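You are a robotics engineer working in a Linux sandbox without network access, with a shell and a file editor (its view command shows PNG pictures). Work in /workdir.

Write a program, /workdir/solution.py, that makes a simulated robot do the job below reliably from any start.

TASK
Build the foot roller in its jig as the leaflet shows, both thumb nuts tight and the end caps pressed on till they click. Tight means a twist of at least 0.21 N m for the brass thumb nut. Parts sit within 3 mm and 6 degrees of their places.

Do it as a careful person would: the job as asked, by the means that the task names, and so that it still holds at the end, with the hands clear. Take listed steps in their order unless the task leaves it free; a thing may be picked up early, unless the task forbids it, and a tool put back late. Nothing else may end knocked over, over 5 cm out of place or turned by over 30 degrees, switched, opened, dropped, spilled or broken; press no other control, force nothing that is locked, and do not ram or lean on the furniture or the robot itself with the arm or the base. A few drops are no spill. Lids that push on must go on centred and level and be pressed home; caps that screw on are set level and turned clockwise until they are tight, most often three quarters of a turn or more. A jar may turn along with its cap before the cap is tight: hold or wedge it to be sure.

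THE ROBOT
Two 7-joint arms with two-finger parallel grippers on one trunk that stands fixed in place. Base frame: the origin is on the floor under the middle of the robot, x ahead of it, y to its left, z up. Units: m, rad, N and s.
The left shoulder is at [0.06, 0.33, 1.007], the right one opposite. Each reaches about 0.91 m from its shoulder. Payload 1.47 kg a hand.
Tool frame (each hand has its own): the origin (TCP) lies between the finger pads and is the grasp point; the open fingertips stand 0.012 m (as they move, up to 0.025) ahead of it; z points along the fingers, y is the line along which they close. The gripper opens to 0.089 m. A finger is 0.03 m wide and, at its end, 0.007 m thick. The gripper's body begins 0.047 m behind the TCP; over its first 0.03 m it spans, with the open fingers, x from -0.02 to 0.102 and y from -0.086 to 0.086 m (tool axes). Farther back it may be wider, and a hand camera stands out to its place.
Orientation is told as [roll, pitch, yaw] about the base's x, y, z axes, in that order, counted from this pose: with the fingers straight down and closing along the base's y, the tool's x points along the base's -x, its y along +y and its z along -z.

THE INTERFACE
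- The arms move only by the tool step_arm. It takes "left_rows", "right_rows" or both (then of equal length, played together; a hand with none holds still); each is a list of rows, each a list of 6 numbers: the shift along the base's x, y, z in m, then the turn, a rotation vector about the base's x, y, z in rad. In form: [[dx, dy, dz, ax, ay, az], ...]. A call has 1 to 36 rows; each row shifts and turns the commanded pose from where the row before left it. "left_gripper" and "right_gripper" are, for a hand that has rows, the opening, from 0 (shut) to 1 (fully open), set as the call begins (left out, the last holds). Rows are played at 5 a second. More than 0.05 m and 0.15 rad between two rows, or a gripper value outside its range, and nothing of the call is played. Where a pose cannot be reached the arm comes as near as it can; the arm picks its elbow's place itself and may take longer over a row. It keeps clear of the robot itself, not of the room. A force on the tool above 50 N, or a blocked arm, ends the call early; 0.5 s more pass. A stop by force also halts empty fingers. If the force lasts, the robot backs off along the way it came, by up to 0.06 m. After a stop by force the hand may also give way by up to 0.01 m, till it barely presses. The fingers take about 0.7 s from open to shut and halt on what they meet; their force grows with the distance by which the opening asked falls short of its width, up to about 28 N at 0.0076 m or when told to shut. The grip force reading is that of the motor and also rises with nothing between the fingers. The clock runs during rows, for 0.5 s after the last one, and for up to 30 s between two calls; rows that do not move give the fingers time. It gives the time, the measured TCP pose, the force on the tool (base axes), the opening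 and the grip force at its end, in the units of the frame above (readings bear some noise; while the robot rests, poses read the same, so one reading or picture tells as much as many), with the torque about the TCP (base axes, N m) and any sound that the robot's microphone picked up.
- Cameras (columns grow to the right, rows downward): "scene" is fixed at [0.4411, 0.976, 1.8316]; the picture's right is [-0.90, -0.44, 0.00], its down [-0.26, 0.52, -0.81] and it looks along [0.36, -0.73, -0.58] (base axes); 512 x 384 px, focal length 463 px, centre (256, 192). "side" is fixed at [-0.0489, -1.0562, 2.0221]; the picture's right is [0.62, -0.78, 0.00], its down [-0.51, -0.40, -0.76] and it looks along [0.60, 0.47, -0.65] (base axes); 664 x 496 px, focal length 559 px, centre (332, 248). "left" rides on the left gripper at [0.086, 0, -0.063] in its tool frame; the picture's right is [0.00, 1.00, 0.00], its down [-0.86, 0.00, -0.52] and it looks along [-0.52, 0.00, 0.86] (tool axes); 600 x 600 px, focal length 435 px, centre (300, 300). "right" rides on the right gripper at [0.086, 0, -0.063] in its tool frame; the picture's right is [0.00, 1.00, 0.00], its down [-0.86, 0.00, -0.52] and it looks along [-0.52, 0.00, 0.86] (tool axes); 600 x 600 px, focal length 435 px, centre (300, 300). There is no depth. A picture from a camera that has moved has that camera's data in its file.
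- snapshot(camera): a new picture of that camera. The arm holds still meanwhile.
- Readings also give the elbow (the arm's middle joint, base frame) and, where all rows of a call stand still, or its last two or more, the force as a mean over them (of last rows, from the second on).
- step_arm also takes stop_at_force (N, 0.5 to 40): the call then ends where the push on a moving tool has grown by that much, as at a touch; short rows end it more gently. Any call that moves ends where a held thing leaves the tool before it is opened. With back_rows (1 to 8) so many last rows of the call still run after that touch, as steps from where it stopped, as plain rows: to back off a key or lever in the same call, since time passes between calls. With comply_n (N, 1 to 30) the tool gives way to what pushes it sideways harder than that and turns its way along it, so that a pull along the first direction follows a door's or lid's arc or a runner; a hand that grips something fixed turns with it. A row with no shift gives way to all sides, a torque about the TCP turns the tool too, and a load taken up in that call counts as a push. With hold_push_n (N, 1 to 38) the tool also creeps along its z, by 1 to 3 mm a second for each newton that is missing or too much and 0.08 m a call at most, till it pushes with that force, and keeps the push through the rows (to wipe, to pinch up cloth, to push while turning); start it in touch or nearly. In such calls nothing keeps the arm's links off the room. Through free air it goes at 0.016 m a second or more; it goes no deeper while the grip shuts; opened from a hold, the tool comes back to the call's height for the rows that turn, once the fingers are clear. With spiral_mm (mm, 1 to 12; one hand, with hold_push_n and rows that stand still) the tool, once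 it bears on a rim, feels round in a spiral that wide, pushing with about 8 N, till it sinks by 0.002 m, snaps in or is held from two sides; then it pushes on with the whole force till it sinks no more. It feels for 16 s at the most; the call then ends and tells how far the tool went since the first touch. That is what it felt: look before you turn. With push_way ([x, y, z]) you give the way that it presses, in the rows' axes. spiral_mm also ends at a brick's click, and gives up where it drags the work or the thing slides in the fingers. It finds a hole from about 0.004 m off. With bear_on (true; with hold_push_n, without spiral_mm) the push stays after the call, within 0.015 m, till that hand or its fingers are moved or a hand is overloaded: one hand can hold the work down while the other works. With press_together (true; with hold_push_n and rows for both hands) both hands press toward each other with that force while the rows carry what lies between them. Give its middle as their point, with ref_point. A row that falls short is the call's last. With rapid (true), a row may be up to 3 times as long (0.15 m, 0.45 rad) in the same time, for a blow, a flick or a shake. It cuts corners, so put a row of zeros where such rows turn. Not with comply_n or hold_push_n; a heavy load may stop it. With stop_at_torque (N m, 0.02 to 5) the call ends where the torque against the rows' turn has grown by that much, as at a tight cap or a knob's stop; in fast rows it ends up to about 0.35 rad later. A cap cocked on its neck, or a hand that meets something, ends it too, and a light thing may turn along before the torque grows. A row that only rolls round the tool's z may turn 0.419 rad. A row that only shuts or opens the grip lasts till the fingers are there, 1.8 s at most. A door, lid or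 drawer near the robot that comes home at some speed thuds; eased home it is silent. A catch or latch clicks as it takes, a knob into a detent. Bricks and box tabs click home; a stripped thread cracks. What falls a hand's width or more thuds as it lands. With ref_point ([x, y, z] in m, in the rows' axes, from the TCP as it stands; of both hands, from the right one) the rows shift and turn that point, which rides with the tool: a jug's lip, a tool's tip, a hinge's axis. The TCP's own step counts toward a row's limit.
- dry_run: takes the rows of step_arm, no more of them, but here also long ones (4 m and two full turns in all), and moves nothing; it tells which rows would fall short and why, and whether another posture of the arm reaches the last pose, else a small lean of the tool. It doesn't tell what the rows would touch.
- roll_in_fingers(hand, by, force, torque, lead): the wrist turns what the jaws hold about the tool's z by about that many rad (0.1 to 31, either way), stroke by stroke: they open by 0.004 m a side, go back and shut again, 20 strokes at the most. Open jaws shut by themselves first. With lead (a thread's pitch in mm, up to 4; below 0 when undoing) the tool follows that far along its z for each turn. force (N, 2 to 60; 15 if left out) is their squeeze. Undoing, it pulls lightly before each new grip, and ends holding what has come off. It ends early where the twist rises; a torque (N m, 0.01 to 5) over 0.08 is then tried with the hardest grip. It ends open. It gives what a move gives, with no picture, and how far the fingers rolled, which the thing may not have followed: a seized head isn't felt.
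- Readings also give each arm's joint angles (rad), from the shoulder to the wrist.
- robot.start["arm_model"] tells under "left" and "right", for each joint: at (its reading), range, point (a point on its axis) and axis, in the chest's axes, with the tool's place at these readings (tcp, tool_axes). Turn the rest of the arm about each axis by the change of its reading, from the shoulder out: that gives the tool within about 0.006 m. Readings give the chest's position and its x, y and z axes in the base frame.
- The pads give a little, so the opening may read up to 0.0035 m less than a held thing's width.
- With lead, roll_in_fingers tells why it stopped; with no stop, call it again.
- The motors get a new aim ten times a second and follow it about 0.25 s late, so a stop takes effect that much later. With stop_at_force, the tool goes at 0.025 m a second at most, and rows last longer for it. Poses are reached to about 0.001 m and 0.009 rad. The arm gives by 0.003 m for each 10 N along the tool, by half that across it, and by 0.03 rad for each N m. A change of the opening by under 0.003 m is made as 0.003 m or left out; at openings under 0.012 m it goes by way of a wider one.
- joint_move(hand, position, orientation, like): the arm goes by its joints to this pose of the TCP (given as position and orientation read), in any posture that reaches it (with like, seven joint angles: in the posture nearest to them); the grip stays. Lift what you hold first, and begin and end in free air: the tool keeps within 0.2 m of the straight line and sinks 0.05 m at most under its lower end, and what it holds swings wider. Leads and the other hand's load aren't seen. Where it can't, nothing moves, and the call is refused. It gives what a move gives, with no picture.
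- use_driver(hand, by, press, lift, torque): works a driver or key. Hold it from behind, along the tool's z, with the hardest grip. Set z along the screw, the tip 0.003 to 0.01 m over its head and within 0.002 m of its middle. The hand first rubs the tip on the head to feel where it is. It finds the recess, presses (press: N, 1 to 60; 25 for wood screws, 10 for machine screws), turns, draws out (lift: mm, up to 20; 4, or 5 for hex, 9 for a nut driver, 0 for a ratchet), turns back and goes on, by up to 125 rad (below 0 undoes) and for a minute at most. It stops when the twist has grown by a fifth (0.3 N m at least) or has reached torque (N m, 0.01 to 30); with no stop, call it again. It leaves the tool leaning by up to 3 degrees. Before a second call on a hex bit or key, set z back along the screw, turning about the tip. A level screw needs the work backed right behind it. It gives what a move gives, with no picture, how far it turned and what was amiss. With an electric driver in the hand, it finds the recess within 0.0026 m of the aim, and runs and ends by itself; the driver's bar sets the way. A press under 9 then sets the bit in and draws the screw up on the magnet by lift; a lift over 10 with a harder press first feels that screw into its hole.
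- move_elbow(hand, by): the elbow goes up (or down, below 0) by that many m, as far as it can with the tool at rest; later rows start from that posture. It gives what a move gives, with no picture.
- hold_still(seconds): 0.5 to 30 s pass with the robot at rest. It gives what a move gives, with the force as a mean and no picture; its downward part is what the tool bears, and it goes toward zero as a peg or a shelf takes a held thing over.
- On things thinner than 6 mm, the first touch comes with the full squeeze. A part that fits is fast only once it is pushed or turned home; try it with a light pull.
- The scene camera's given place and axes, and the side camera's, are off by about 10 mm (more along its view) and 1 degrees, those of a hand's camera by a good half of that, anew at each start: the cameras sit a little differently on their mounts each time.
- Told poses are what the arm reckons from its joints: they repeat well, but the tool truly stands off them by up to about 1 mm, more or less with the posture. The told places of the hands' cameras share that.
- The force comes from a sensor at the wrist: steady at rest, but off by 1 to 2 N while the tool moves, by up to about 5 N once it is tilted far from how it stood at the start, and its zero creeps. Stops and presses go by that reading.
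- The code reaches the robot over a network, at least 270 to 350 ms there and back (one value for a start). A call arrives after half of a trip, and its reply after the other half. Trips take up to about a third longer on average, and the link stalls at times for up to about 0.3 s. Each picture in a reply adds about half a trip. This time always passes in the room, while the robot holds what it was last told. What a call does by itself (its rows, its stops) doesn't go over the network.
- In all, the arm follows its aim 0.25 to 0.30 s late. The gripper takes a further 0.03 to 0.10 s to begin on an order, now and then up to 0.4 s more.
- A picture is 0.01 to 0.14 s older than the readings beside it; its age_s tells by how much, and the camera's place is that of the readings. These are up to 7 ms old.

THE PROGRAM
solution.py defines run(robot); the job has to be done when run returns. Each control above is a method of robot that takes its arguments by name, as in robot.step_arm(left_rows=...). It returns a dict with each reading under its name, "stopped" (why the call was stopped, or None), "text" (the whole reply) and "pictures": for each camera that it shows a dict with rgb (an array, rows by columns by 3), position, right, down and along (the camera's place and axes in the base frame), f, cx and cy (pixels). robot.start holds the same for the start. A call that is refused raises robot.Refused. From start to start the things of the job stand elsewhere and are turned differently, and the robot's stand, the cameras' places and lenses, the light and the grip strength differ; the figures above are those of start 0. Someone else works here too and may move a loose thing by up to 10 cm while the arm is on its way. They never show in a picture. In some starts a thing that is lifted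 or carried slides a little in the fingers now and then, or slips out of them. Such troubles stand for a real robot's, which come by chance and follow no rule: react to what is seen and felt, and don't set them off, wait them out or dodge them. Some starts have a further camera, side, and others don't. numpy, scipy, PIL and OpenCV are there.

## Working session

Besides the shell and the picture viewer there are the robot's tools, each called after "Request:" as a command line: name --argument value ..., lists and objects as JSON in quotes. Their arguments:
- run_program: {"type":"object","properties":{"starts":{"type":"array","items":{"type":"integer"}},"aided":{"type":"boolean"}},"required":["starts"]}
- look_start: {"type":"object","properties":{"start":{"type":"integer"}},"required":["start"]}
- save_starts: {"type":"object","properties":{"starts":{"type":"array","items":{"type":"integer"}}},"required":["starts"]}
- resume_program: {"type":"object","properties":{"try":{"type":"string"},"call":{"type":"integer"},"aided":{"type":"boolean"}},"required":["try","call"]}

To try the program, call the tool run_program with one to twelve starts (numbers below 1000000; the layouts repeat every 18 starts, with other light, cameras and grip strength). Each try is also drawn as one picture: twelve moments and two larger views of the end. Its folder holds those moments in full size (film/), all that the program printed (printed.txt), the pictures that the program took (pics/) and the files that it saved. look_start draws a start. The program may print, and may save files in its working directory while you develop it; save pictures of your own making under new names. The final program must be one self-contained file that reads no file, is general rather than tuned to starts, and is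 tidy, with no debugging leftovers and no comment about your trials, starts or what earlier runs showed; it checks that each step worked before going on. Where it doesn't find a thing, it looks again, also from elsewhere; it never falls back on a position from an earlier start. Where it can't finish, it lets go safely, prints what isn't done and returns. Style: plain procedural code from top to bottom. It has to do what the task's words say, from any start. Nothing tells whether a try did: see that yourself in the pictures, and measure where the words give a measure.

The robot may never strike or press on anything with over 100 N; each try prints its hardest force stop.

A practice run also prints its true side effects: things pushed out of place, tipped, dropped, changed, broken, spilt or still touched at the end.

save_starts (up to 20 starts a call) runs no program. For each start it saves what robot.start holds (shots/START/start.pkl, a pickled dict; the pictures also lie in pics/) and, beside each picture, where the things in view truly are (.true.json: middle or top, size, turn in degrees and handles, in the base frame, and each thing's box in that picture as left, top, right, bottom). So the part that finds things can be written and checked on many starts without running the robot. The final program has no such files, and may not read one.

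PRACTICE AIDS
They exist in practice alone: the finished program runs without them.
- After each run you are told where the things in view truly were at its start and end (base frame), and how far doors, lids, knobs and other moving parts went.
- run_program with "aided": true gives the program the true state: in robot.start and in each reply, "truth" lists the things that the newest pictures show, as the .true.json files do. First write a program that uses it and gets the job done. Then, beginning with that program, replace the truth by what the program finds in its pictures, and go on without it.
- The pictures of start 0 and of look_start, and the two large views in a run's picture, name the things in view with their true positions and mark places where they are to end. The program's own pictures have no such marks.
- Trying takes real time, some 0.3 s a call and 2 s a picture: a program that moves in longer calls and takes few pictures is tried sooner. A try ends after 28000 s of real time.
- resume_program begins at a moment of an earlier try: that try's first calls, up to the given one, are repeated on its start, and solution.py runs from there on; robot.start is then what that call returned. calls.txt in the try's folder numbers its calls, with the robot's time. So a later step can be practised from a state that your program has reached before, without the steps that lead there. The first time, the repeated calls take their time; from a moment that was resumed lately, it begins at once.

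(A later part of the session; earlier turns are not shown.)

View /workdir/tmp/a.png

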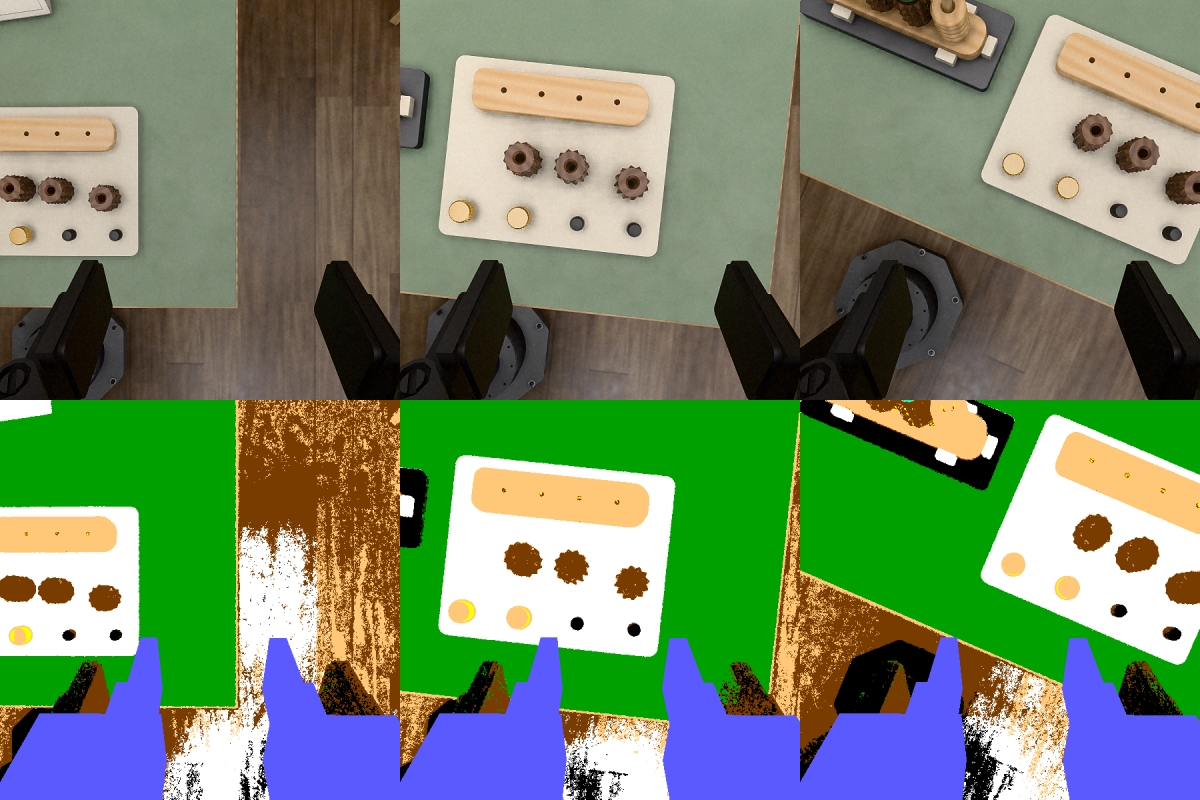

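```bash
cd /workdir && cat src/h_job.py
```

```text
# ---------------------------------------------------------------- looking round

def survey_pictures(hand, shift):
    set_opening(hand, FULL_OPENING)
    pictures = []
    for y in SURVEY_Y[hand]:
        travel(hand, pose(np.add([0.57, y, 1.08], shift), lean(0, CAMERA_PITCH)))
        pictures.append(take_picture(hand))
    return pictures


def first_survey():
    """Calibrates both hand cameras, finds the jig and its rods, and maps what lies on the table."""
    views = []
    for shift in SURVEY_SHIFTS:
        qualities = []
        for hand in SURVEY_Y:
            pictures = survey_pictures(hand, shift)
            mount, table, quality = calibrate(pictures)
            if quality > state[hand]["quality"]:
                state[hand].update(mount=mount, lookup=material_lookup(table), quality=quality)
            views += [(hand, picture) for picture in pictures]
            qualities.append(state[hand]["quality"])
        jigs = [jig for hand, picture in views if (jig := find_jig(make_view(hand, picture, FULL_OPENING))) is not None]
        if jigs and min(qualities) > 0.5 and find_rods(jigs[-1]):
            break
    else:
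        raise RuntimeError("the jig was not found")
    fill(state["tray"], jig_solids()[0], 1)
    views = [make_view(hand, picture, FULL_OPENING) for hand, picture in views]
    for view in views:
        extend_maps(view)
    for view in views:
        update_loose_parts(view)


def find_rods(rough_jig):
    """Measures the bare frame from close by. Returns whether its rods were seen."""
    hand = "right"
    for back in (0.09, 0.12):
        state["jig"] = rough_jig
        travel(hand, pose(rough_jig[:3, 3] + [-back, 0, VIEW_Z], lean(0, CAMERA_PITCH)))
        if measure_rods(look(hand), range(4), 0.022):
            return True
    return False


def search(kind, wanted):
    """Looks over the table from more places till that many loose parts of a kind are known."""
    for shift in SURVEY_SHIFTS:
        for hand in SURVEY_Y:
            if len(loose_parts(kind)) < wanted:
                for picture in survey_pictures(hand, shift):
                    update_loose_parts(make_view(hand, picture, FULL_OPENING))
    return len(loose_parts(kind)) >= wanted


def loose_parts(kind, near=np.eye(4)):
    """The poses of the loose parts of a kind, the nearest to a place first."""
    return sorted((frame for other, frame in state["loose"] if other == kind),
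                  key=lambda frame: np.linalg.norm(frame[:2, 3] - near[:2, 3]))


def forget(frame):
    state["loose"] = [entry for entry in state["loose"] if entry[1] is not frame]


def level_spread(kind, frame):
    """How a part that rests on something may differ from a guess."""
    return np.array([0.003, 0.003, 1e-5, 1e-5, 1e-5, 0.03 if kind == "bar" else 1e-5 + 0.1 * np.hypot(*frame[:2, 2])])


def fit_roller(kind, rough, views):
    """The pose of a roller that may stand, lean or lie, and how well it fits two views."""
    radius, half_height = SIZE[kind]
    place = np.r_[rough[:2, 3], TRAY_Z + half_height - 0.003]
    postures = [np.eye(3)] + [turn(UP * k * np.pi / 6) @ turn([0, np.pi / 2, 0]) for k in range(6)]
    fits = [measure(kind, pose(place, axes), views, np.repeat([0.004, 0.15], 3)) for axes in postures]
    frame, score = max(fits, key=lambda fit: fit[1] + 0.06 * abs(fit[0][2, 2]))
    axis = frame[:3, 2]
    if axis[2] > np.cos(0.14):
        flat_axis, height = UP, half_height
    elif abs(axis[2]) < 0.14:
        flat_axis, height = unit(axis * [1, 1, 0]), radius
    else:
        return frame, score
    z = min(TABLE_Z + height, TRAY_Z + height, key=lambda level: abs(level - frame[2, 3]))
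    flat = pose(np.r_[frame[:2, 3], z if abs(z - frame[2, 3]) < 0.0045 else frame[2, 3]],
                Rotation.align_vectors([flat_axis], [axis])[0].as_matrix() @ frame[:3, :3])
    return measure(kind, flat, views, level_spread(kind, flat), reach=0.004)[0], score


def fit_resting(kind, rough, views, axes):
    """The pose of a part that rests with about these axes, as the mean over two views, and how well it fits."""
    guess = resting(kind, rough[:3, 3], axes)
    (one, other), scores = zip(*(measure(kind, guess, [view], level_spread(kind, guess)) for view in views))
    bore = 0 if kind == "bar" else bore_evidence(kind, one, views[0]) + bore_evidence(kind, other, views[1])
    middle = pose((one[:3, 3] + other[:3, 3]) / 2, turn(rotation_between(one, other) / 2) @ one[:3, :3])
    return middle, (sum(scores) + bore) / 2


def fit_loose_part(kind, rough, views):
    """The pose of a loose part, and how well it fits two views."""
    if kind in ROLLERS:
        return fit_roller(kind, rough, views)
    if kind == "bar":
        postures = [turn(UP * angle) @ rough[:3, :3] for angle in (0, np.pi)]
    else:
        postures = [np.eye(3), UPSIDE_DOWN[:3, :3]]
        postures += [turn(UP * k * np.pi / 6) @ turn([0, tilt, 0]) for tilt in LYING_TILTS[kind] for k in range(12)]
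    fits = [fit_resting(kind, rough, views, axes) for axes in postures]
    return max(fits, key=lambda fit: fit[1] + 0.04 * fit[0][2, 2] ** 3)


def examine(kind, rough, goal, back, swerve):
    """Looks at a loose part from two sides, at a small one from closer by. Returns its pose, or None."""
    plan = plan_move(kind, rough, goal)
    hand = plan[0] if plan else "left" if rough[1, 3] > 0 else "right"
    heading = bearing(hand, rough[:3, 3]) + swerve
    z, aside = (CLOSE_VIEW_Z, 0.06) if kind in LYING_TILTS else (VIEW_Z, 0.1)
    views = []
    for side in (1, -1):
        place = np.r_[rough[:2, 3], z] + turn(UP * heading) @ [-back, side * aside, 0]
        viewpoint = pose(np.maximum(place, [0.4, -1, 0]), lean(heading, CAMERA_PITCH))
        room = headroom(hand_points("cap", 0.07), viewpoint[None], height_maps()[1])[0]
        travel(hand, shifted(viewpoint, UP * max(0.02 - room, 0)))
        views.append(look(hand))
        update_loose_parts(views[-1])
    nearby = [frame for frame in loose_parts(kind, rough) if np.linalg.norm(frame[:2, 3] - rough[:2, 3]) < 0.04]
    spotted = (nearby + [rough])[0]
    forget(spotted)
    frame, score = fit_loose_part(kind, spotted, views)
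    if score < (0.4 if nearby else 0.7):
        return None
    state["loose"].append((kind, frame))
    return frame


def is_in_place(hand, kind, rod, z):
    """Looks from the front whether the near half of a part's top shows at its seat."""
    radius, half_height = SIZE[kind]
    middle = seat(kind, rod, z)[:3, 3]
    top = middle + np.vstack([ring(share * radius, rise * half_height)[11:26]
                              for share, rise in ((0.6, 1), (0.75, 1), (0.9, 0.7))])
    for back in (0.17, 0.21):
        travel(hand, pose(np.r_[middle[:2], VIEW_Z] - [back, 0, 0], lean(0, 0.8)))
        view = look(hand)
        if sample(made_of(view["material"], *MADE_OF[kind]).astype(float), pixels_of(view, top)).mean() > 0.6:
            return True
    return False


# ---------------------------------------------------------------- picking and placing

def pick_up(hand, kind, frame, held):
    """Grips a loose part and notes its pose in the tool frame. Returns False with an empty hand."""
    opening = 2 * SIZE[kind][0] + PICK_SPARE
    target = best_pose(hand, kind, frame, held, height_maps(frame), PICK_SPARE)
    set_opening(hand, opening)
    if not travel(hand, shifted(target, 0.05 * UP)):
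        return False
    seen, score = measure(kind, frame, [look(hand)], level_spread(kind, frame))
    if score < 0.4 or np.linalg.norm(seen[:3, 3] - frame[:3, 3]) > 0.006:
        return False
    target = seen @ np.linalg.inv(frame) @ target
    if glide(hand, shifted(target, 0.048 * UP)):
        lower(hand, target[2, 3], 0.004, 5)
    if is_at(hand, target, 0.003):
        set_opening(hand, 0)
        if holds(hand, kind):
            gripped = at_height(tool(hand) @ held, seen[2, 3])
            if abs(seen[2, 2]) > 0.85:  # A lying part shows end on, which tells little.
                gripped, _ = measure(kind, gripped, [look(hand)], level_spread(kind, seen), reach=0.006)
            forget(frame)
            state["held"] = np.linalg.inv(tool(hand)) @ gripped
            return True
        set_opening(hand, opening)
    state[hand]["failed"].append(target)
    return False


def let_go(hand):
    """Lowers what the hand holds till it touches, and opens the fingers."""
    lower(hand, TABLE_Z, 0.002, 3)
    set_opening(hand, read(hand, "width") + PLACE_SPARE)


def lay_down(hand, kind, place):
    """Sets the held part down gently, at that place or another free one."""
    heights = height_maps()
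    places = [place] + resting_places(kind, heights)
    for frame in places + [shifted(frame, 0.012 * UP) for frame in places]:
        target = best_pose(hand, kind, frame, state["held"], heights, PLACE_SPARE)
        if target is not None and carry(hand, kind, shifted(target, 0.02 * UP), [target]):
            let_go(hand)
            state["loose"].append((kind, tool(hand) @ state["held"]))
        if not holds(hand, kind):
            return
    raise RuntimeError(f"there is no place to lay the {NAMES[kind]} down")


def inspect(hand, kind, target):
    """Measures the rods and the held part from beside the place where it goes. Returns success."""
    ahead = unit(np.cross(UP, target[:3, 1]))
    if kind == "bar":
        beside = raised(target, max(TIP_Z) + 0.05)
        camera = beside @ pose(CAMERA_AT, CAMERA_AXES)
        centre = camera[:3, 3] + camera[:3, 2] * (max(TIP_Z) - camera[2, 3]) / camera[2, 2]
        beside = shifted(beside, ahead * ((state["jig"][:3, 3] - centre) @ ahead - 0.02) - [0.065, 0, 0])
    else:
        beside = shifted(raised(target, max(TIP_Z) + 0.03), -0.08 * ahead)
    if not carry(hand, kind, beside, [at_height(target, beside[2, 3]), target]):
        return False
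    view = look(hand)
    if view["camera"][2, 2] < -0.6:
        measure_rods(view, bare_rods(), 0.004)
    expected, axes = tool(hand) @ state["held"], tool(hand)[:3, :3]
    _, score_if_still = measure(kind, expected, [view], np.full(6, 1e-6), axes, 0.0025)
    slid, score = measure(kind, expected, [view], np.array([0.003, 1e-5, 0.003, 1e-5, 0.05, 1e-5]), axes)
    if score > max(score_if_still + 0.15, 0.45) and np.linalg.norm(slid[:3, 3] - expected[:3, 3]) < SIZE[kind][0]:
        state["held"] = np.linalg.inv(tool(hand)) @ slid
        return True
    return score_if_still > 0.35


def bare_rods():
    covered = [rod for kind, rod, _ in state["built"] if kind in ("nut", "cap")]
    return [rod for rod in range(4) if rod not in covered]


def feel_down(hand, kind, target, offsets):
    """Lowers the held part along its rod, trying again a little aside where it catches.

    A roller that jams well on its rod is let loose for a moment, to straighten itself.
    Returns whether the part went down there, in the fingers or out of them.
    """
    over_tip = shifted(target, UP * (max(TIP_Z) + 0.01 - (RELEASE_Z[kind] - SIZE[kind][1])))
    deepest = target[2, 3] - (0.003 if kind in ROLLERS else 0.008)
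    if not (glide(hand, at_height(target, aim(hand)[2, 3]), over_tip) or travel(hand, over_tip)):
        return False
    for offset in offsets:
        if any(offset):
            free = aim(hand)[2, 3] + 0.003
            glide(hand, at_height(aim(hand), free), at_height(shifted(target, offset), free))
        if holds(hand, kind):
            lower(hand, deepest, 0.002 if kind in ROLLERS else 0.0015, 7 if kind == "bar" else 4)
        short = tool(hand)[2, 3] - target[2, 3]
        if not holds(hand, kind) or -0.0065 < short < 0.0025 and is_at(hand, shifted(target, short * UP)):
            return True
    if kind in ROLLERS and short < 0.018:
        for spare in (PLACE_SPARE, -PLACE_SPARE):
            set_opening(hand, 2 * SIZE[kind][0] + spare)
    glide(hand, at_height(aim(hand), over_tip[2, 3]))
    return not holds(hand, kind)


def put_on(hand, kind, rod, z):
    """Puts the held part on its rod and lets go. Returns whether it did."""
    heights = height_maps()
    target = best_pose(hand, kind, seat(kind, rod, RELEASE_Z[kind]), state["held"], heights, PLACE_SPARE)
    for offsets in (SEARCH_OFFSETS[:7], SEARCH_OFFSETS):
        if target is None or not inspect(hand, kind, target):
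            return False
        target = best_pose(hand, kind, seat(kind, rod, RELEASE_Z[kind]), state["held"], heights, PLACE_SPARE, target)
        if target is not None and feel_down(hand, kind, target, offsets):
            break
    else:
        return False
    if kind in ROLLERS and holds(hand, kind):
        deeper = np.array(line(aim(hand), shifted(target, UP * (z - RELEASE_Z[kind])), 0.002))
        free = np.cumprod(np.isfinite(crowding(kind, deeper, heights, PLACE_SPARE))).sum()
        if free > 2:
            lower(hand, deeper[free - 2, 2, 3], 0.004, 4)
    set_opening(hand, 2 * SIZE[kind][0] + PLACE_SPARE)
    return True


def bring(kind, rod, z, attempt):
    """One go at getting a part of a kind onto a rod. Returns the hand that put it there, or None."""
    goal = seat(kind, rod, RELEASE_Z[kind])
    choices = loose_parts(kind, goal)
    frame = examine(kind, choices[attempt // 3 % len(choices)], goal, *VIEWPOINTS[attempt % 3])
    plan = None if frame is None else plan_move(kind, frame, goal)
    if plan is None:
        return None
    hand, held, resting_place = plan
    if not pick_up(hand, kind, frame, held):
        return None
    if resting_place is None and put_on(hand, kind, rod, z):
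        return hand
    if holds(hand, kind):
        lay_down(hand, kind, frame if resting_place is None else resting_place)
    return None


# ---------------------------------------------------------------- nuts and caps

def working_pose(hand, point, contact, swing):
    """The easiest leaning pose with a point of the hand (tool frame) at a place, free to swing about it."""
    options = [pose(point, lean(bearing(hand, point) + aside, tilt)) @ pose(-np.array(contact))
               for tilt in (0.55, 0.66, 0.8) for aside in (0, 0.2, -0.2)]
    costs = [max(strain(hand, swung(option, point, angle)) for angle in (-swing, swing)) + 20 * (1 + option[2, 2])
             for option in options]
    if not np.isfinite(min(costs)):
        raise RuntimeError("a rod is out of reach")
    return options[np.argmin(costs)]


def swing_to(hand, middle, axis, angle, **options):
    """Swings the hand about a nut to an angle from the middle of its stroke. Returns whether it was stopped."""
    start = rotation_between(middle, aim(hand))[2]
    angles = np.linspace(start, angle, int(abs(angle - start) / 0.145) + 2)[1:]
    return follow(hand, [swung(middle, axis, between) for between in angles], **options)


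def torque_about(hand, axis):
    return (read(hand, "wrist_torque") + np.cross(tool(hand)[:3, 3] - axis, read(hand, "force")))[2]


def resting_torque(hand, axis):
    torques = []
    for _ in range(6):
        follow(hand, [aim(hand)])
        torques.append(torque_about(hand, axis))
    return np.mean(torques)


def final_twist(hand, axis):
    """Turns the nut on in small steps. Returns the greatest torque that it bore.

    The sensor's zero drifts as the hand turns, so it is read with open fingers before and after.
    """
    zero = resting_torque(hand, axis)
    set_opening(hand, 0)
    torques = [zero] * 3
    while len(torques) < 45 and np.mean(torques[-3:]) < zero + WANTED_TORQUE:
        follow(hand, [swung(aim(hand), axis, -0.025)])
        torques.append(torque_about(hand, axis))
    set_opening(hand, NUT_OPENING)
    zeros = np.linspace(zero, resting_torque(hand, axis), len(torques))
    return np.convolve(torques - zeros, np.full(3, 1 / 3), "valid").max()


def tighten(hand, rod):
    """Turns a nut clockwise, stroke by stroke, till it is tight. Returns False if it is not on its rod."""
    axis = seat("nut", rod, BAR_TOP_Z + 0.002)[:3, 3]
    middle = working_pose(hand, axis, [-0.0147, 0, fingertip_z(2 * SIZE["nut"][0])], STROKE)
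    end = swung(middle, axis, -STROKE)
    if travel(hand, shifted(end, 0.03 * UP)):
        lower(hand, end[2, 3], 0.003, 5)
    if not is_at(hand, end, 0.003):
        return False
    turned, drifts, allowed, resists = 0, [], 0.15, False
    for _ in range(40):
        zero_at_end = read(hand, "wrist_torque")[2]
        swing_to(hand, middle, axis, STROKE)
        if not resists:
            drifts.append(zero_at_end - read(hand, "wrist_torque")[2])
        elif final_twist(hand, axis) > LEAST_TORQUE:
            break
        else:
            allowed = min(allowed + 0.04, 0.27)
            turned += STROKE - rotation_between(middle, tool(hand))[2]
            swing_to(hand, middle, axis, STROKE)
        set_opening(hand, 0)
        if not holds(hand, "nut"):
            set_opening(hand, NUT_OPENING)
            return False
        drift = float(np.clip(np.mean(drifts), 0, 0.15))
        stopped = swing_to(hand, middle, axis, -STROKE, stop_at_torque=allowed + drift)
        turned += STROKE - rotation_between(middle, tool(hand))[2]
        loaded = torque_about(hand, axis)
        set_opening(hand, NUT_OPENING)
        resists = stopped or loaded - torque_about(hand, axis) > 0.12
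    else:
        raise RuntimeError("a thumb nut does not get tight")
    if turned < 25:
        raise RuntimeError("a thumb nut jams before it reaches the bar")
    return True


def press_cap(hand, rod):
    """Presses a cap straight down with the shut fingertips till it clicks. Returns False if it is not on its rod."""
    top = seat("cap", rod, RELEASE_Z["cap"] + SIZE["cap"][1])[:3, 3]
    target = working_pose(hand, top, [-0.0135, 0, fingertip_z(0)], 0)
    go_upright(hand, raised(aim(hand), CLEAR_Z))
    set_opening(hand, 0)
    for _ in range(3):
        if not travel(hand, shifted(target, 0.01 * UP)):
            raise RuntimeError("an end cap is out of reach")
        unloaded, force = read(hand, "force"), np.zeros(3)
        lower(hand, target[2, 3] - 0.01, 0.0015, 3)
        if abs(tool(hand)[2, 3] - target[2, 3]) > 0.0045:
            return False
        for _ in range(35):
            if state["clicks"] or force[2] > 41:
                break
            follow(hand, [shifted(aim(hand), np.r_[0.0001 * force[:2], -0.0018])])
            force = read(hand, "force") - unloaded
        glide(hand, at_height(aim(hand), target[2, 3]), shifted(target, 0.01 * UP))
        if state["clicks"]:
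            return True
    raise RuntimeError("an end cap does not click")


# ---------------------------------------------------------------- the job

def still_needed(kind):
    return KIT[kind] - sum(other == kind for other, _, _ in state["built"])


def build_in(kind, rod, z):
    """Gets a part onto its rod, fixes it there if it is a nut or a cap, and makes sure of it."""
    for hand in SIDE:
        state[hand]["failed"] = []
    for attempt in range(12):
        if not search(kind, still_needed(kind)) and not loose_parts(kind):
            raise RuntimeError(f"no loose {NAMES[kind]} is found")
        state["clicks"] = 0
        hand = bring(kind, rod, z, attempt)
        if hand is None:
            continue
        if kind == "nut":
            is_done = tighten(hand, rod)
        elif kind == "cap":
            is_done = press_cap(hand, rod)
        else:
            is_done = is_in_place(hand, kind, rod, z)
        if is_done:
            state["built"].append((kind, rod, z))
            return
        if not search(kind, still_needed(kind)):
            raise RuntimeError(f"the {NAMES[kind]} does not sit in its place")
    raise RuntimeError(f"the {NAMES[kind]} cannot be put on")


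def build():
    first_survey()
    for level, layer in enumerate(LAYERS):
        for rod, kind in enumerate(layer):
            build_in(kind, rod, BASE_Z + (2 * level + 1) * SIZE[kind][1])
        state["to do"].pop(0)
    for kind, rod in (("bar", 0), ("nut", 0), ("nut", 3), ("cap", 1), ("cap", 2)):
        build_in(kind, rod, RELEASE_Z[kind])
        state["to do"].pop(0)


def run(robot):
    state.clear()
    state.update({"robot": robot, "reading": dict(robot.start), "clicks": 0, "loose": [], "built": []})
    state.update({name: np.zeros(MAP_SHAPE, np.uint8) for name in ("table", "tray", "leaflet")})
    state.update({hand: {"offset": np.zeros(3), "failed": [], "quality": -1} for hand in SIDE})
    for hand in SIDE:
        state[hand]["aim"] = tool(hand)
    state["to do"] = ["first layer of rollers", "second layer of rollers", "third layer of rollers", "side bar",
                      "left thumb nut", "right thumb nut", "left end cap", "right end cap"]
    try:
        build()
        print("The foot roller is built.")
    except (RuntimeError, robot.Refused) as trouble:
        print(f"Stopped because {trouble}. Not done: {', '.join(state['to do'])}.")
    for hand in SIDE:
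        if any(holds(hand, kind) for kind in KIT) and read(hand, "gripper_force") > 10:
            let_go(hand)
    for hand in SIDE:
        park(hand)
```

```bash
cd /workdir && cat src/f_plan.py && cat tmp/clean.py tmp/t30.py
```

```text
# ---------------------------------------------------------------- choosing grips

def shoulder(hand):
    return np.array(state["reading"]["chest position"]) + [0.06, 0.33 * SIDE[hand], 0]


def bearing(hand, places):
    """The heading from the shoulder to a place."""
    apart = places - shoulder(hand)
    return np.arctan2(apart[..., 1], apart[..., 0])


def wrist_spin(hand, tools):
    """How far the camera's side of the hand is turned from facing away from the shoulder."""
    spin = np.arctan2(tools[..., 0, 1], -tools[..., 1, 1]) - bearing(hand, tools[..., :3, 3])
    return (spin + np.pi) % (2 * np.pi) - np.pi


def stretch(hand, tools):
    """Distance from shoulder to wrist joint; that joint sits 0.247 m behind the TCP and 0.076 m aside."""
    apart = shoulder(hand) - tools[..., :3, 3] + 0.247 * tools[..., :3, 2]
    along = (apart * tools[..., :3, 2]).sum(-1)
    return np.hypot(along, np.sqrt((apart ** 2).sum(-1) - along ** 2) - 0.076)


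def strain(hand, tools):
    """How awkward poses are for an arm; infinite where it cannot take them or lift out of them."""
    reach = np.maximum(stretch(hand, tools), stretch(hand, pose(0.05 * UP) @ tools))
    spin, tilt = wrist_spin(hand, tools), np.arccos(np.clip(-tools[..., 2, 2], -1, 1))
    wrist = tools[..., :3, 3] - 0.247 * tools[..., :3, 2]
    possible = ((reach < LONGEST_STRETCH) & (np.abs(spin) + 0.7 * tilt < 2.7)
                & (wrist[..., 0] > 0.25) & (wrist[..., 2] - 0.076 * np.sin(tilt) > 0.855))
    for failed in state[hand]["failed"]:
        possible &= ((np.linalg.norm(tools[..., :2, 3] - failed[:2, 3], axis=-1) > 0.1)
                     | (np.linalg.norm(tools[..., :3, :3] - failed[:3, :3], axis=(-2, -1)) > 0.45))
    return np.where(possible, (np.maximum(reach - 0.58, 0) / 0.04) ** 2 + 0.4 * spin ** 2, np.inf)


def height_maps(without=None):
    """How high things stand on the table, widened by a narrow and by a generous margin."""
    heights = np.where(state["tray"], TRAY_Z, TABLE_Z).astype(np.float32)
    loose = [apply(frame, outer_points(kind)) for kind, frame in state["loose"] if frame is not without]
    for points in sorted(jig_solids() + loose, key=lambda points: points[:, 2].max()):
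        fill(heights, points, points[:, 2].max())
    heights = np.maximum(heights, TABLE_Z + np.minimum(6 * distance_inside(state["leaflet"]), 0.35))
    return cv2.dilate(heights, disc(4)), cv2.dilate(heights, disc(10))


def hand_points(kind, spare):
    """Points all through the room that the hand takes up as it opens by spare round a part."""
    (low, high), (wide_low, wide_high) = hand_boxes(2 * SIZE[kind][0]), hand_boxes(2 * SIZE[kind][0] + spare)
    grids = [np.meshgrid(*[np.linspace(a, b, int((b - a) / 0.012) + 2) for a, b in zip(*box)])
             for box in zip(np.minimum(low, wide_low), np.maximum(high, wide_high))]
    half = np.vstack([np.stack(grid, -1).reshape(-1, 3) for grid in grids])
    return np.vstack([half, half * [1, -1, 1]])


def headroom(points, tools, heights):
    """For each pose of the hand, how far these points of it stay above the things on the table."""
    placed = points @ tools[:, :3, :3].transpose(0, 2, 1) + tools[:, None, :3, 3]
    return (placed[..., 2] - heights[cell(placed)]).min(1)


def crowding(kind, tools, heights, spare):
    """A cost for each pose of a hand that opens by spare round a part; infinite where it meets something."""
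    touches, is_close = (headroom(hand_points(kind, spare), tools, grid) < 0.0012 for grid in heights)
    return np.where(touches, np.inf, 1.5 * is_close)


def grip(kind, axes, bite, gap=None, along=0.0):
    """A part's pose in the tool frame when gripped with these tool axes.

    Its axis crosses the pads at bite behind the fingertips, and the fingers end at gap above its foot.
    """
    width = 2 * SIZE[kind][0]
    place = [along, 0, 0] - axes[:, 2] * (fingertip_z(width) - bite)
    if gap is not None:
        pad = corners(*hand_boxes(width))[0]
        place[2] = gap - SIZE[kind][1] - (np.vstack([pad, pad * [1, -1, 1]]) @ axes[2]).min()
    return np.linalg.inv(pose(place, axes))


def grips(kind):
    """All the grips for a kind of part, and a cost for each."""
    if kind == "bar":
        choices = [(grip(kind, turn([roll, 0, 0]) @ lean(heading, tilt), 0.012, 0.0025, along),
                    3 * (tilt - 0.4) ** 2 + 15 * abs(along) + 40 * abs(roll))
                   for heading in (0, np.pi) for tilt in (-0.3, 0, 0.2, 0.4, 0.6, 0.8)
                   for along in (0, 0.046, -0.046) for roll in (0, 0.2, -0.2)]
    else:
        gap, least_bite = (0.01, 0.006) if kind in ROLLERS else (0.0025, 0.004)
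        choices = [(grip(kind, lean(0, tilt), bite, gap), 4 * (abs(tilt) - 0.55) ** 2 + 2 * (tilt < 0) + extra)
                   for tilt in (0.4, 0.55, 0.7, 0.85, 0.95, 1.1, 1.22, 1.4, -0.65, -0.85, -1.05)
                   for bite, extra in ((np.clip(0.015 / abs(np.tan(tilt)), least_bite, 0.02), 0), (least_bite, 2))]
        choices.append((grip(kind, lean(0, np.pi / 2), 0.006), 2))
        if kind in ROLLERS:
            choices.append((grip(kind, turn([np.pi / 2, 0, 0]), 0.008), 2))
        else:
            choices += [(held @ UPSIDE_DOWN, cost) for held, cost in choices]
    return np.array([held for held, _ in choices]), np.array([cost for _, cost in choices])


def alike(kind, frame):
    """The poses in which a part looks and works the same as in this one."""
    if kind == "bar":
        return frame[None]
    x, y, z = frame[:3, 2]
    level = pose(frame[:3, 3], turn(UP * np.arctan2(y, x)) @ turn([0, np.arctan2(np.hypot(x, y), z), 0]))
    return np.array([level @ pose(np.zeros(3), turn(UP * spin) @ turn([flip, 0, 0]))
                     for flip in ((0, np.pi) if kind in ROLLERS else (0,)) for spin in np.arange(24) * np.pi / 12])


def hand_poses(hand, kind, frame, helds, heights, spare):
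    """For each grip, the poses of the hand with the part at frame, and their costs."""
    tools = alike(kind, frame)[None] @ np.linalg.inv(helds)[:, None]
    costs = strain(hand, tools)
    for row_tools, row_costs in zip(tools, costs):
        possible = np.isfinite(row_costs)
        row_costs[possible] += crowding(kind, row_tools[possible], heights, spare)
    return tools, costs


def best_pose(hand, kind, frame, held, heights, spare, near=None):
    """The best pose of the hand with the part at frame, turned little from near if given; None without one."""
    (tools,), (costs,) = hand_poses(hand, kind, frame, held[None], heights, spare)
    if near is not None:
        costs += 20 * np.linalg.norm(tools[:, :3, :3] - near[:3, :3], axis=(1, 2))
    return tools[costs.argmin()] if np.isfinite(costs.min()) else None


def resting(kind, place, axes):
    """The pose of a part that rests with these axes on the table or, if it overlaps one, on a tray."""
    outline = outer_points(kind) @ axes.T
    footprint = place[:2] + outline[:, :2] * (1 if kind == "bar" else 0.5)
    ground = TRAY_Z if state["tray"][cell(footprint)].any() else TABLE_Z
    return pose(np.r_[place[:2], ground - outline[:, 2].min()], axes)


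def resting_places(kind, heights):
    """Poses in which a part can be laid down on the free table in front of the jig."""
    headings = [turn(UP * angle) for angle in np.arange(6 if kind in ROLLERS else 12) * np.pi / 6]
    postures = headings if kind == "bar" else [np.eye(3)] + [heading @ turn([0, np.pi / 2, 0]) for heading in headings]
    places = []
    for axes in postures:
        frames = [resting(kind, state["jig"][:2, 3] + offset, axes) for offset in RESTING_OFFSETS]
        outlines = [cell(apply(frame, outer_points(kind))) for frame in frames]
        places += [frame for frame, at in zip(frames, outlines)
                   if state["table"][at].all() and heights[1][at].max() < TABLE_Z + 0.001][:2]
    return places


def plan_move(kind, frame, goal):
    """The hand and grip to take a part with, and where to lay it down if it takes two grips to the goal."""
    helds, ease = grips(kind)
    heights = height_maps(frame)

    def costs_at(place, spare):
        return np.array([hand_poses(hand, kind, place, helds, heights, spare)[1].min(1) for hand in SIDE])

    start, end = costs_at(frame, PICK_SPARE) + ease, costs_at(goal, PLACE_SPARE)
    askew, camera_below, from_below = np.abs(helds[:, 1, 2]) > 0.1, helds[:, 0, 2] < -0.35, helds[:, 2, 2] > -0.1
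    end[:, askew | camera_below | from_below] = np.inf
    options = [(start + end, None)]
    if (start + end).min() > 8 and start.min() < np.inf:
        for place in resting_places(kind, heights):
            between = costs_at(place, PICK_SPARE)
            onward = (between + ease + end).min() + 4
            options.append((start + between + onward, place))
            if kind in ("nut", "cap") and onward < np.inf:
                above = shifted(place, 0.012 * UP)
                options.append((start + costs_at(above, PLACE_SPARE) + onward + 5, above))
    costs, place = min(options, key=lambda option: option[0].min())
    hand, choice = np.unravel_index(costs.argmin(), costs.shape)
    return (list(SIDE)[hand], helds[choice], place) if np.isfinite(costs.min()) else None
# loads the pictures of a run of the clean build and repeats its first survey
from rec import *
import json,os
def load_clean(run):
    P={}
    for f in sorted(glob.glob(f'/workdir/runs/{run}/pics/*.json')):
        n,h=os.path.basename(f)[:-5].split('_')[:2]
        if h in SIDE and int(n): 
            p={k:np.array(v) if isinstance(v,list) else v for k,v in json.load(open(f)).items()}; p['file']=f[:-4]+'png'; P[len(P)]=(h,p)
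    state.update(reading={'chest position':[0,0,1.0067]},loose=[],built=[],**{n:np.zeros(MAP_SHAPE,np.uint8) for n in('table','tray','leaflet')})
    for h,ks in (('right',(0,1,2)),('left',(3,4,5))):
        m,t,q=calibrate([pic(P,k) for k in ks]); state[h]=dict(mount=m,lookup=material_lookup(t),failed=[],table=t); print(h,(m[:3,3]-CAMERA_AT)*1000,t,round(q,2))
    V=[view(P,k) for k in range(6)]
    state['jig']=[j for v in V if (j:=find_jig(v)) is not None][-1]; print(measure_rods(view(P,6),range(4),.022),state['jig'][:3,3])
    fill(state['tray'],jig_solids()[0],1)
    for v in V: extend_maps(v)
    for v in V: update_loose_parts(v)
    return P
def pic(P,k): return dict(P[k][1],rgb=cv2.imread(P[k][1]['file'])[...,::-1].copy())
def view(P,k,w=FULL_OPENING): return make_view(P[k][0],pic(P,k),w)
def tool_of(P,k):
    p=P[k][1]; return pose(p['position'],np.c_[p['right'],p['down'],p['along']])@np.linalg.inv(pose(CAMERA_AT,CAMERA_AXES))
def both(P,k,w=FULL_OPENING,size=400): return np.vstack([cv2.resize(i,(size,size),interpolation=cv2.INTER_AREA) for i in (pic(P,k)['rgb'],COL[view(P,k,w)['material']])])
from clean import *
P=load_clean('021_start118'); print([(k,F[:2,3]) for k,F in state['loose']]); n=len(P); print(n)
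for k in range(n-8,n): print(k,P[k][0],tool_of(P,k)[:3,3],[(a,F[:2,3]) for a,F in find_parts(view(P,k,.048))])
sheet([both(P,k,.048) for k in (0,n-5,n-4)],3)
```

```bash
cd /workdir && cat src/a_base.py src/e_fit.py
```

```text
"""Builds the foot roller: three layers of rollers, the side bar, two thumb nuts, two end caps.

Each part is found and measured with the hand cameras, picked up, measured again in the hand,
put in its place under force control and checked there. Units: m, rad, N; base frame unless noted.
"""
import cv2
import numpy as np
from scipy.ndimage import gaussian_filter1d, map_coordinates, maximum_filter1d
from scipy.optimize import least_squares
from scipy.spatial import cKDTree
from scipy.spatial.transform import Rotation

# ---------------------------------------------------------------- the robot and the kit

UP = np.array([0.0, 0.0, 1.0])
SIDE = {"left": 1, "right": -1}
TOOL_DOWN = np.diag([-1.0, 1.0, -1.0])
UPSIDE_DOWN = np.diag([1.0, -1.0, -1.0, 1.0])
FULL_OPENING = 0.089
CAMERA_AT = np.array([0.086, 0.0, -0.063])
CAMERA_PITCH = 0.5435
CAMERA_AXES = np.array([[0, -np.cos(CAMERA_PITCH), -np.sin(CAMERA_PITCH)],
                        [1, 0, 0],
                        [0, -np.sin(CAMERA_PITCH), np.cos(CAMERA_PITCH)]])

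TABLE_Z, TRAY_Z, PLATE_Z, BASE_Z, SHOULDER_Z, BAR_TOP_Z = 0.740, 0.749, 0.750, 0.768, 0.885, 0.901
VIEW_Z, CLOSE_VIEW_Z, CLEAR_Z = 0.995, 0.85, 0.965
ROD_OFFSETS = (0.069, 0.023, -0.023, -0.069)
TIP_Z = (0.9135, 0.911, 0.911, 0.9135)
TIP_RADII = (0.0021, 0.00195, 0.00195, 0.0021)
ROLLERS = ("ribbed", "studded", "jade")
LAYERS = (("ribbed", "studded", "studded", "ribbed"),
          ("studded", "jade", "jade", "studded"),
          ("ribbed", "studded", "studded", "ribbed"))
KIT = {"ribbed": 4, "studded": 6, "jade": 2, "bar": 1, "nut": 2, "cap": 2}
NAMES = {"ribbed": "ribbed roller", "studded": "studded roller", "jade": "jade roller",
         "bar": "side bar", "nut": "thumb nut", "cap": "end cap"}

# Half the width and half the height of each part, and the materials that it may look like.
SIZE = {"bar": (0.025, 0.008), "ribbed": (0.02, 0.019), "studded": (0.02, 0.019), "jade": (0.02, 0.019),
        "nut": (0.014, 0.0095), "cap": (0.009, 0.008)}
MADE_OF = {"bar": ["ribbed"], "ribbed": ["ribbed"], "studded": ["studded"], "jade": ["jade"],
           "nut": ["brass", "ribbed"], "cap": ["black", "studded"]}
HALF_WIDTH_SEEN = {"bar": (0.02, 0.033), "ribbed": (0.0165, 0.026), "studded": (0.015, 0.026), "jade": (0.015, 0.026),
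                   "nut": (0.008, 0.0165), "cap": (0.006, 0.0125)}
# Outlines: (radius, height) of the round parts; (end, corner radius) and (inset, height) of the bar.
PROFILE = {"ribbed": [(0.018, -0.019), (0.0197, -0.0165), (0.0197, 0.0165), (0.018, 0.019)],
           "studded": [(0.0175, -0.019), (0.0193, -0.015), (0.0193, 0.015), (0.0175, 0.019)],
           "jade": [(0.0194 - 17 * z ** 2, z) for z in np.linspace(-0.019, 0.019, 9)],
           "nut": [(0.0085, -0.0095), (0.0137, -0.003), (0.0137, 0.008), (0.0125, 0.0095)],
           "cap": [(0.0087, -0.008), (0.0087, 0.004), (0.0063, 0.008)]}
HOLE = {"ribbed": (0.0055, 0.0165), "studded": (0.0055, 0.0165), "jade": (0.0055, 0.0165), "bar": (0.0035, 0.008)}
BAR_CORNERS = ((1, 0.012), (-1, 0.02))
BAR_EDGE = ((0.003, -0.008), (0, -0.006), (0, 0.006), (0.003, 0.008))
# The tilts from upright at which a small part can come to rest on its side.
LYING_TILTS = {"nut": (0.8, np.pi / 2), "cap": (np.pi / 2, 2.22)}
LONGEST_STRETCH = 0.638
PICK_SPARE, PLACE_SPARE = 0.016, 0.008
RESTING_OFFSETS = ((-0.125, 0), (-0.165, 0), (-0.125, 0.06), (-0.125, -0.06), (-0.165, 0.06), (-0.165, -0.06))
# Height of a part's middle when it is let go on its rod.
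RELEASE_Z = {"ribbed": 0.895, "studded": 0.895, "jade": 0.895, "bar": 0.893, "nut": 0.916, "cap": 0.910}
SEARCH_OFFSETS = [(0, 0, 0)] + [(radius * np.cos(angle), radius * np.sin(angle), 0)
                                for radius, first in ((0.0012, 0), (0.0022, 30))
                                for angle in np.radians(np.add([180, 120, 240, 60, 300, 0], first))]
SURVEY_Y = {"right": (-0.55, -0.35, -0.15), "left": (0.35, 0.15, -0.02)}
SURVEY_SHIFTS = ((0, 0, 0), (-0.1, 0.04, 0.03), (0.06, -0.05, 0.0))
# How far back from a part the hand stands to look at it, and how far it turns aside.
VIEWPOINTS = ((0.09, 0), (0.12, 0.3), (0.06, -0.3))
NUT_OPENING, STROKE, WANTED_TORQUE, LEAST_TORQUE = 0.036, 0.785, 0.28, 0.24
MAP_CORNER, MAP_SHAPE = np.array([0.25, -0.9]), (850, 1700)

state = {}


# ---------------------------------------------------------------- geometry

def turn(vector):
    return Rotation.from_rotvec(vector).as_matrix()


def pose(position, axes=np.eye(3)):
    result = np.eye(4)
    result[:3, :3], result[:3, 3] = axes, position
    return result


def shifted(frame, by):
    return pose(frame[:3, 3] + by, frame[:3, :3])


def at_height(frame, z):
    return shifted(frame, UP * (z - frame[2, 3]))


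def apply(frame, points):
    return points @ frame[:3, :3].T + frame[:3, 3]


def rotation_between(start, end):
    return Rotation.from_matrix(end[:3, :3] @ start[:3, :3].T).as_rotvec()


def swung(frame, about, angle):
    """A pose turned about the upright through a point."""
    return pose(about) @ pose(np.zeros(3), turn(UP * angle)) @ pose(-about) @ frame


def unit(vectors):
    return vectors / np.linalg.norm(vectors, axis=-1, keepdims=True)


def lean(heading, tilt):
    """Tool axes with the fingers tilted from straight down toward a heading, camera on that side."""
    return Rotation.from_euler("ZYZ", [heading, -tilt, np.pi]).as_matrix() @ TOOL_DOWN


def ring(radius, z, count=36):
    angles = np.linspace(0, 2 * np.pi, count, endpoint=False)
    return np.c_[radius * np.cos(angles), radius * np.sin(angles), np.full(count, z)]


def robust_step(gaps, values, tolerance):
    """Improves values (each expected within about 1 of zero) so that the gaps close; outliers count little."""
    now = gaps(values) / tolerance
    slopes = np.stack([(gaps(values + 0.01 * axis) / tolerance - now) / 0.01 for axis in np.eye(len(values))], 1)
    step = np.zeros(len(values))
    for _ in range(6):
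        weighted = slopes.T / (1 + (now + slopes @ step) ** 2)
        step = -np.linalg.solve(weighted @ slopes + 0.1 * np.eye(len(values)), weighted @ now + 0.1 * values)
    return values + step


def fingertip_z(opening):
    """How far the fingertips stand ahead of the TCP; the fingers swing on 55 mm links."""
    return np.sqrt(0.055 ** 2 - (opening / 2 - 0.009) ** 2) - 0.0299



# ---------------------------------------------------------------- measuring a part

def outer_points(kind):
    """Points whose hull is the part's outline; z is a round part's axis, +x the bar's squarer end."""
    if kind != "bar":
        return np.vstack([ring(radius, z) for radius, z in PROFILE[kind]])
    return np.vstack([ring(radius - inset, z) + [end * (0.1075 - radius), side * (0.025 - radius), 0]
                      for end, radius in BAR_CORNERS for side in (1, -1) for inset, z in BAR_EDGE])


def in_sight(view, pixels):
    return map_coordinates(view["material"], pixels.T[::-1], order=0, cval=-1) >= 0


def outline_points(kind, frame, view):
    """Evenly spread points of the part (its own frame) on its outline in the view, with outward normals."""
    points = outer_points(kind)
    pixels = pixels_of(view, apply(frame, points))
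    order = cv2.convexHull(pixels.astype(np.float32), returnPoints=False).ravel()
    points, steps = points[np.r_[order, order[0]]], np.diff(pixels[np.r_[order, order[0]]], axis=0)
    travelled = np.r_[0, np.cumsum(np.linalg.norm(steps, axis=1))]
    wanted = np.linspace(0, travelled[-1], 160 if kind == "bar" else 72, endpoint=False)
    spread = np.stack([np.interp(wanted, travelled, column) for column in points.T], 1)
    return spread, unit(steps[np.searchsorted(travelled, wanted, "right") - 1])[:, ::-1] * [1, -1]


def hole_points(kind, frame, view):
    """Points round the holes that face the camera, with outward normals."""
    facing = unit(view["camera"][:3, 3] - frame[:3, 3]) @ frame[:3, 2]
    if kind not in HOLE or abs(facing) < 0.6:
        return np.zeros((0, 3)), np.zeros((0, 2))
    rim = ring(*HOLE[kind]) * [1, 1, np.sign(facing)]
    rings = np.array([rim + [x, 0, 0] for x in (ROD_OFFSETS if kind == "bar" else [0])])
    pixels = pixels_of(view, apply(frame, rings))
    return rings.reshape(-1, 3), unit(pixels - pixels.mean(1, keepdims=True)).reshape(-1, 2)


def outside_of(kind, view):
    """An image that rises from a part to what is behind it. A cap mirrors the table's colour, but stays darker."""
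    other = cv2.GaussianBlur(1.0 - made_of(view["material"], *MADE_OF[kind]), (0, 0), 1.0 if kind == "nut" else 2.5)
    return 0.4 * other + 0.8 * view["light"] if kind == "cap" else other


def bore_evidence(kind, frame, view):
    """Above zero if a nut or cap shows a dark bore in its foot, below zero if it shows one in its closed top."""
    facing = unit(view["camera"][:3, 3] - frame[:3, 3]) @ frame[:3, 2]
    rings = np.array([ring(radius, np.sign(facing) * SIZE[kind][1]) for radius in (0.002, 0.0053)])
    inner, outer = np.median(sample(view["light"], pixels_of(view, apply(frame, rings))), axis=1)
    return -np.sign(facing) * np.clip(outer - inner - 0.1, 0, 0.2) * (abs(facing) > 0.3)


def find_edges(kind, frame, view, outside, reach):
    """The part's visible outline and hole points, their normals, the edges near them, and which were found."""
    results = []
    scale = view["focal"] / np.linalg.norm(view["camera"][:3, 3] - frame[:3, 3])
    for features, image, least in ((outline_points, outside, 0.05), (hole_points, view["light"], 0.02)):
        points, normals = features(kind, frame, view)
        pixels = pixels_of(view, apply(frame, points))
        offsets, rise = steps_along(image, pixels, normals, max(3, round(reach * scale)))
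        contrast = sample(view["contrast"], pixels[:, None] + offsets[:, None] * normals[:, None])
        offsets, _ = peaks(offsets, rise * contrast * (1 - 0.5 * (offsets / offsets[-1]) ** 2))
        edges = pixels + offsets[:, None] * normals
        found = (rise.max(1) > least) & in_sight(view, edges + 3 * normals)
        visible = in_sight(view, pixels + 3 * normals)
        results.append([column[visible] for column in (points, normals / scale, edges, found)])
    return [np.concatenate(columns) for columns in zip(*results)]


def measure(kind, guess, views, spread, axes=np.eye(3), reach=0.009):
    """Fits a part's pose to views; spread says how far the guess may be off (3 shifts, 3 turns, in these axes).

    Returns the pose and the share of its visible outline that lies on edges.
    """
    outsides = [outside_of(kind, view) for view in views]

    def moved(change):
        shift, rotation = (change * spread).reshape(2, 3) @ axes.T
        return pose(guess[:3, 3] + shift, turn(rotation) @ guess[:3, :3])

    def gaps(change):
        frame = moved(change)
        return np.concatenate([((pixels_of(view, apply(frame, points)) - edges) * normals).sum(1)[found]
                               for view, (points, normals, edges, found) in zip(views, seen)])

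    change = np.zeros(6)
    for within in (reach, reach, reach / 2, 0.003, 0.003, 0.0025):
        seen = [find_edges(kind, moved(change), view, outside, within) for view, outside in zip(views, outsides)]
        change = robust_step(gaps, change, within / 3)
    change = robust_step(gaps, change, 0.0003)
    visible = sum(len(points) for points, _, _, _ in seen)
    return moved(change), np.exp(-(gaps(change) / 0.0015) ** 2).sum() / max(visible, 30 * len(views))


def measure_rods(view, rods, within):
    """Fits the frame to the shiny tips of these rods and notes its pose. Returns whether they were seen."""
    guess, spread = state["jig"], np.array([0.003, 0.003, 0.0004, 0.005])
    tips = np.array([[[ROD_OFFSETS[rod], 0, TIP_Z[rod]]] for rod in rods])
    rims = np.array([ring(TIP_RADII[rod], 0, 24) for rod in rods])

    def moved(change):
        *shift, yaw = change * spread
        return pose(guess[:3, 3] * [1, 1, 0] + shift, turn(UP * yaw) @ guess[:3, :3])

    def pixels_at(change, size, shifts=0):
        return pixels_of(view, apply(moved(change), tips + size * rims) + shifts)

    shifts = np.mgrid[-within:within:0.0005, -within:within:0.0005, 0:1].reshape(3, -1, 1, 1).transpose(1, 2, 3, 0)
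    starts = [np.array([0, 0, 0, yaw]) for yaw in ([0] if len(rods) == 1 else np.arange(-6, 6.1, 1.5))]
    shine = np.array([np.percentile(sample(view["light"], pixels_at(start, 0.6, shifts))
                                    - sample(view["light"], pixels_at(start, 1.4, shifts)), 25, axis=-1)
                      for start in starts])
    total = np.sqrt(np.maximum(shine, 0)).sum(2)
    start, shift = np.unravel_index(total.argmax(), total.shape)
    bright = shine[start, shift] > 0.04
    if bright.sum() < (len(rods) + 1) // 2:
        return False
    tips, rims = tips[bright], rims[bright]
    change = starts[start] + np.r_[shifts[shift, 0, 0] / spread[:3], 0]
    for reach in (2, 1.5):
        pixels = pixels_at(change, 1).reshape(-1, 2)
        normals = unit(pixels_at(change, 1.2).reshape(-1, 2) - pixels)
        offsets, rise = steps_along(view["light"], pixels, normals, reach)
        edges = pixels + peaks(offsets, -rise)[0][:, None] * normals
        change = robust_step(lambda trial: ((pixels_at(trial, 1).reshape(-1, 2) - edges) * normals).sum(1), change, 2.0)
    state["jig"] = moved(change)
    return True
```

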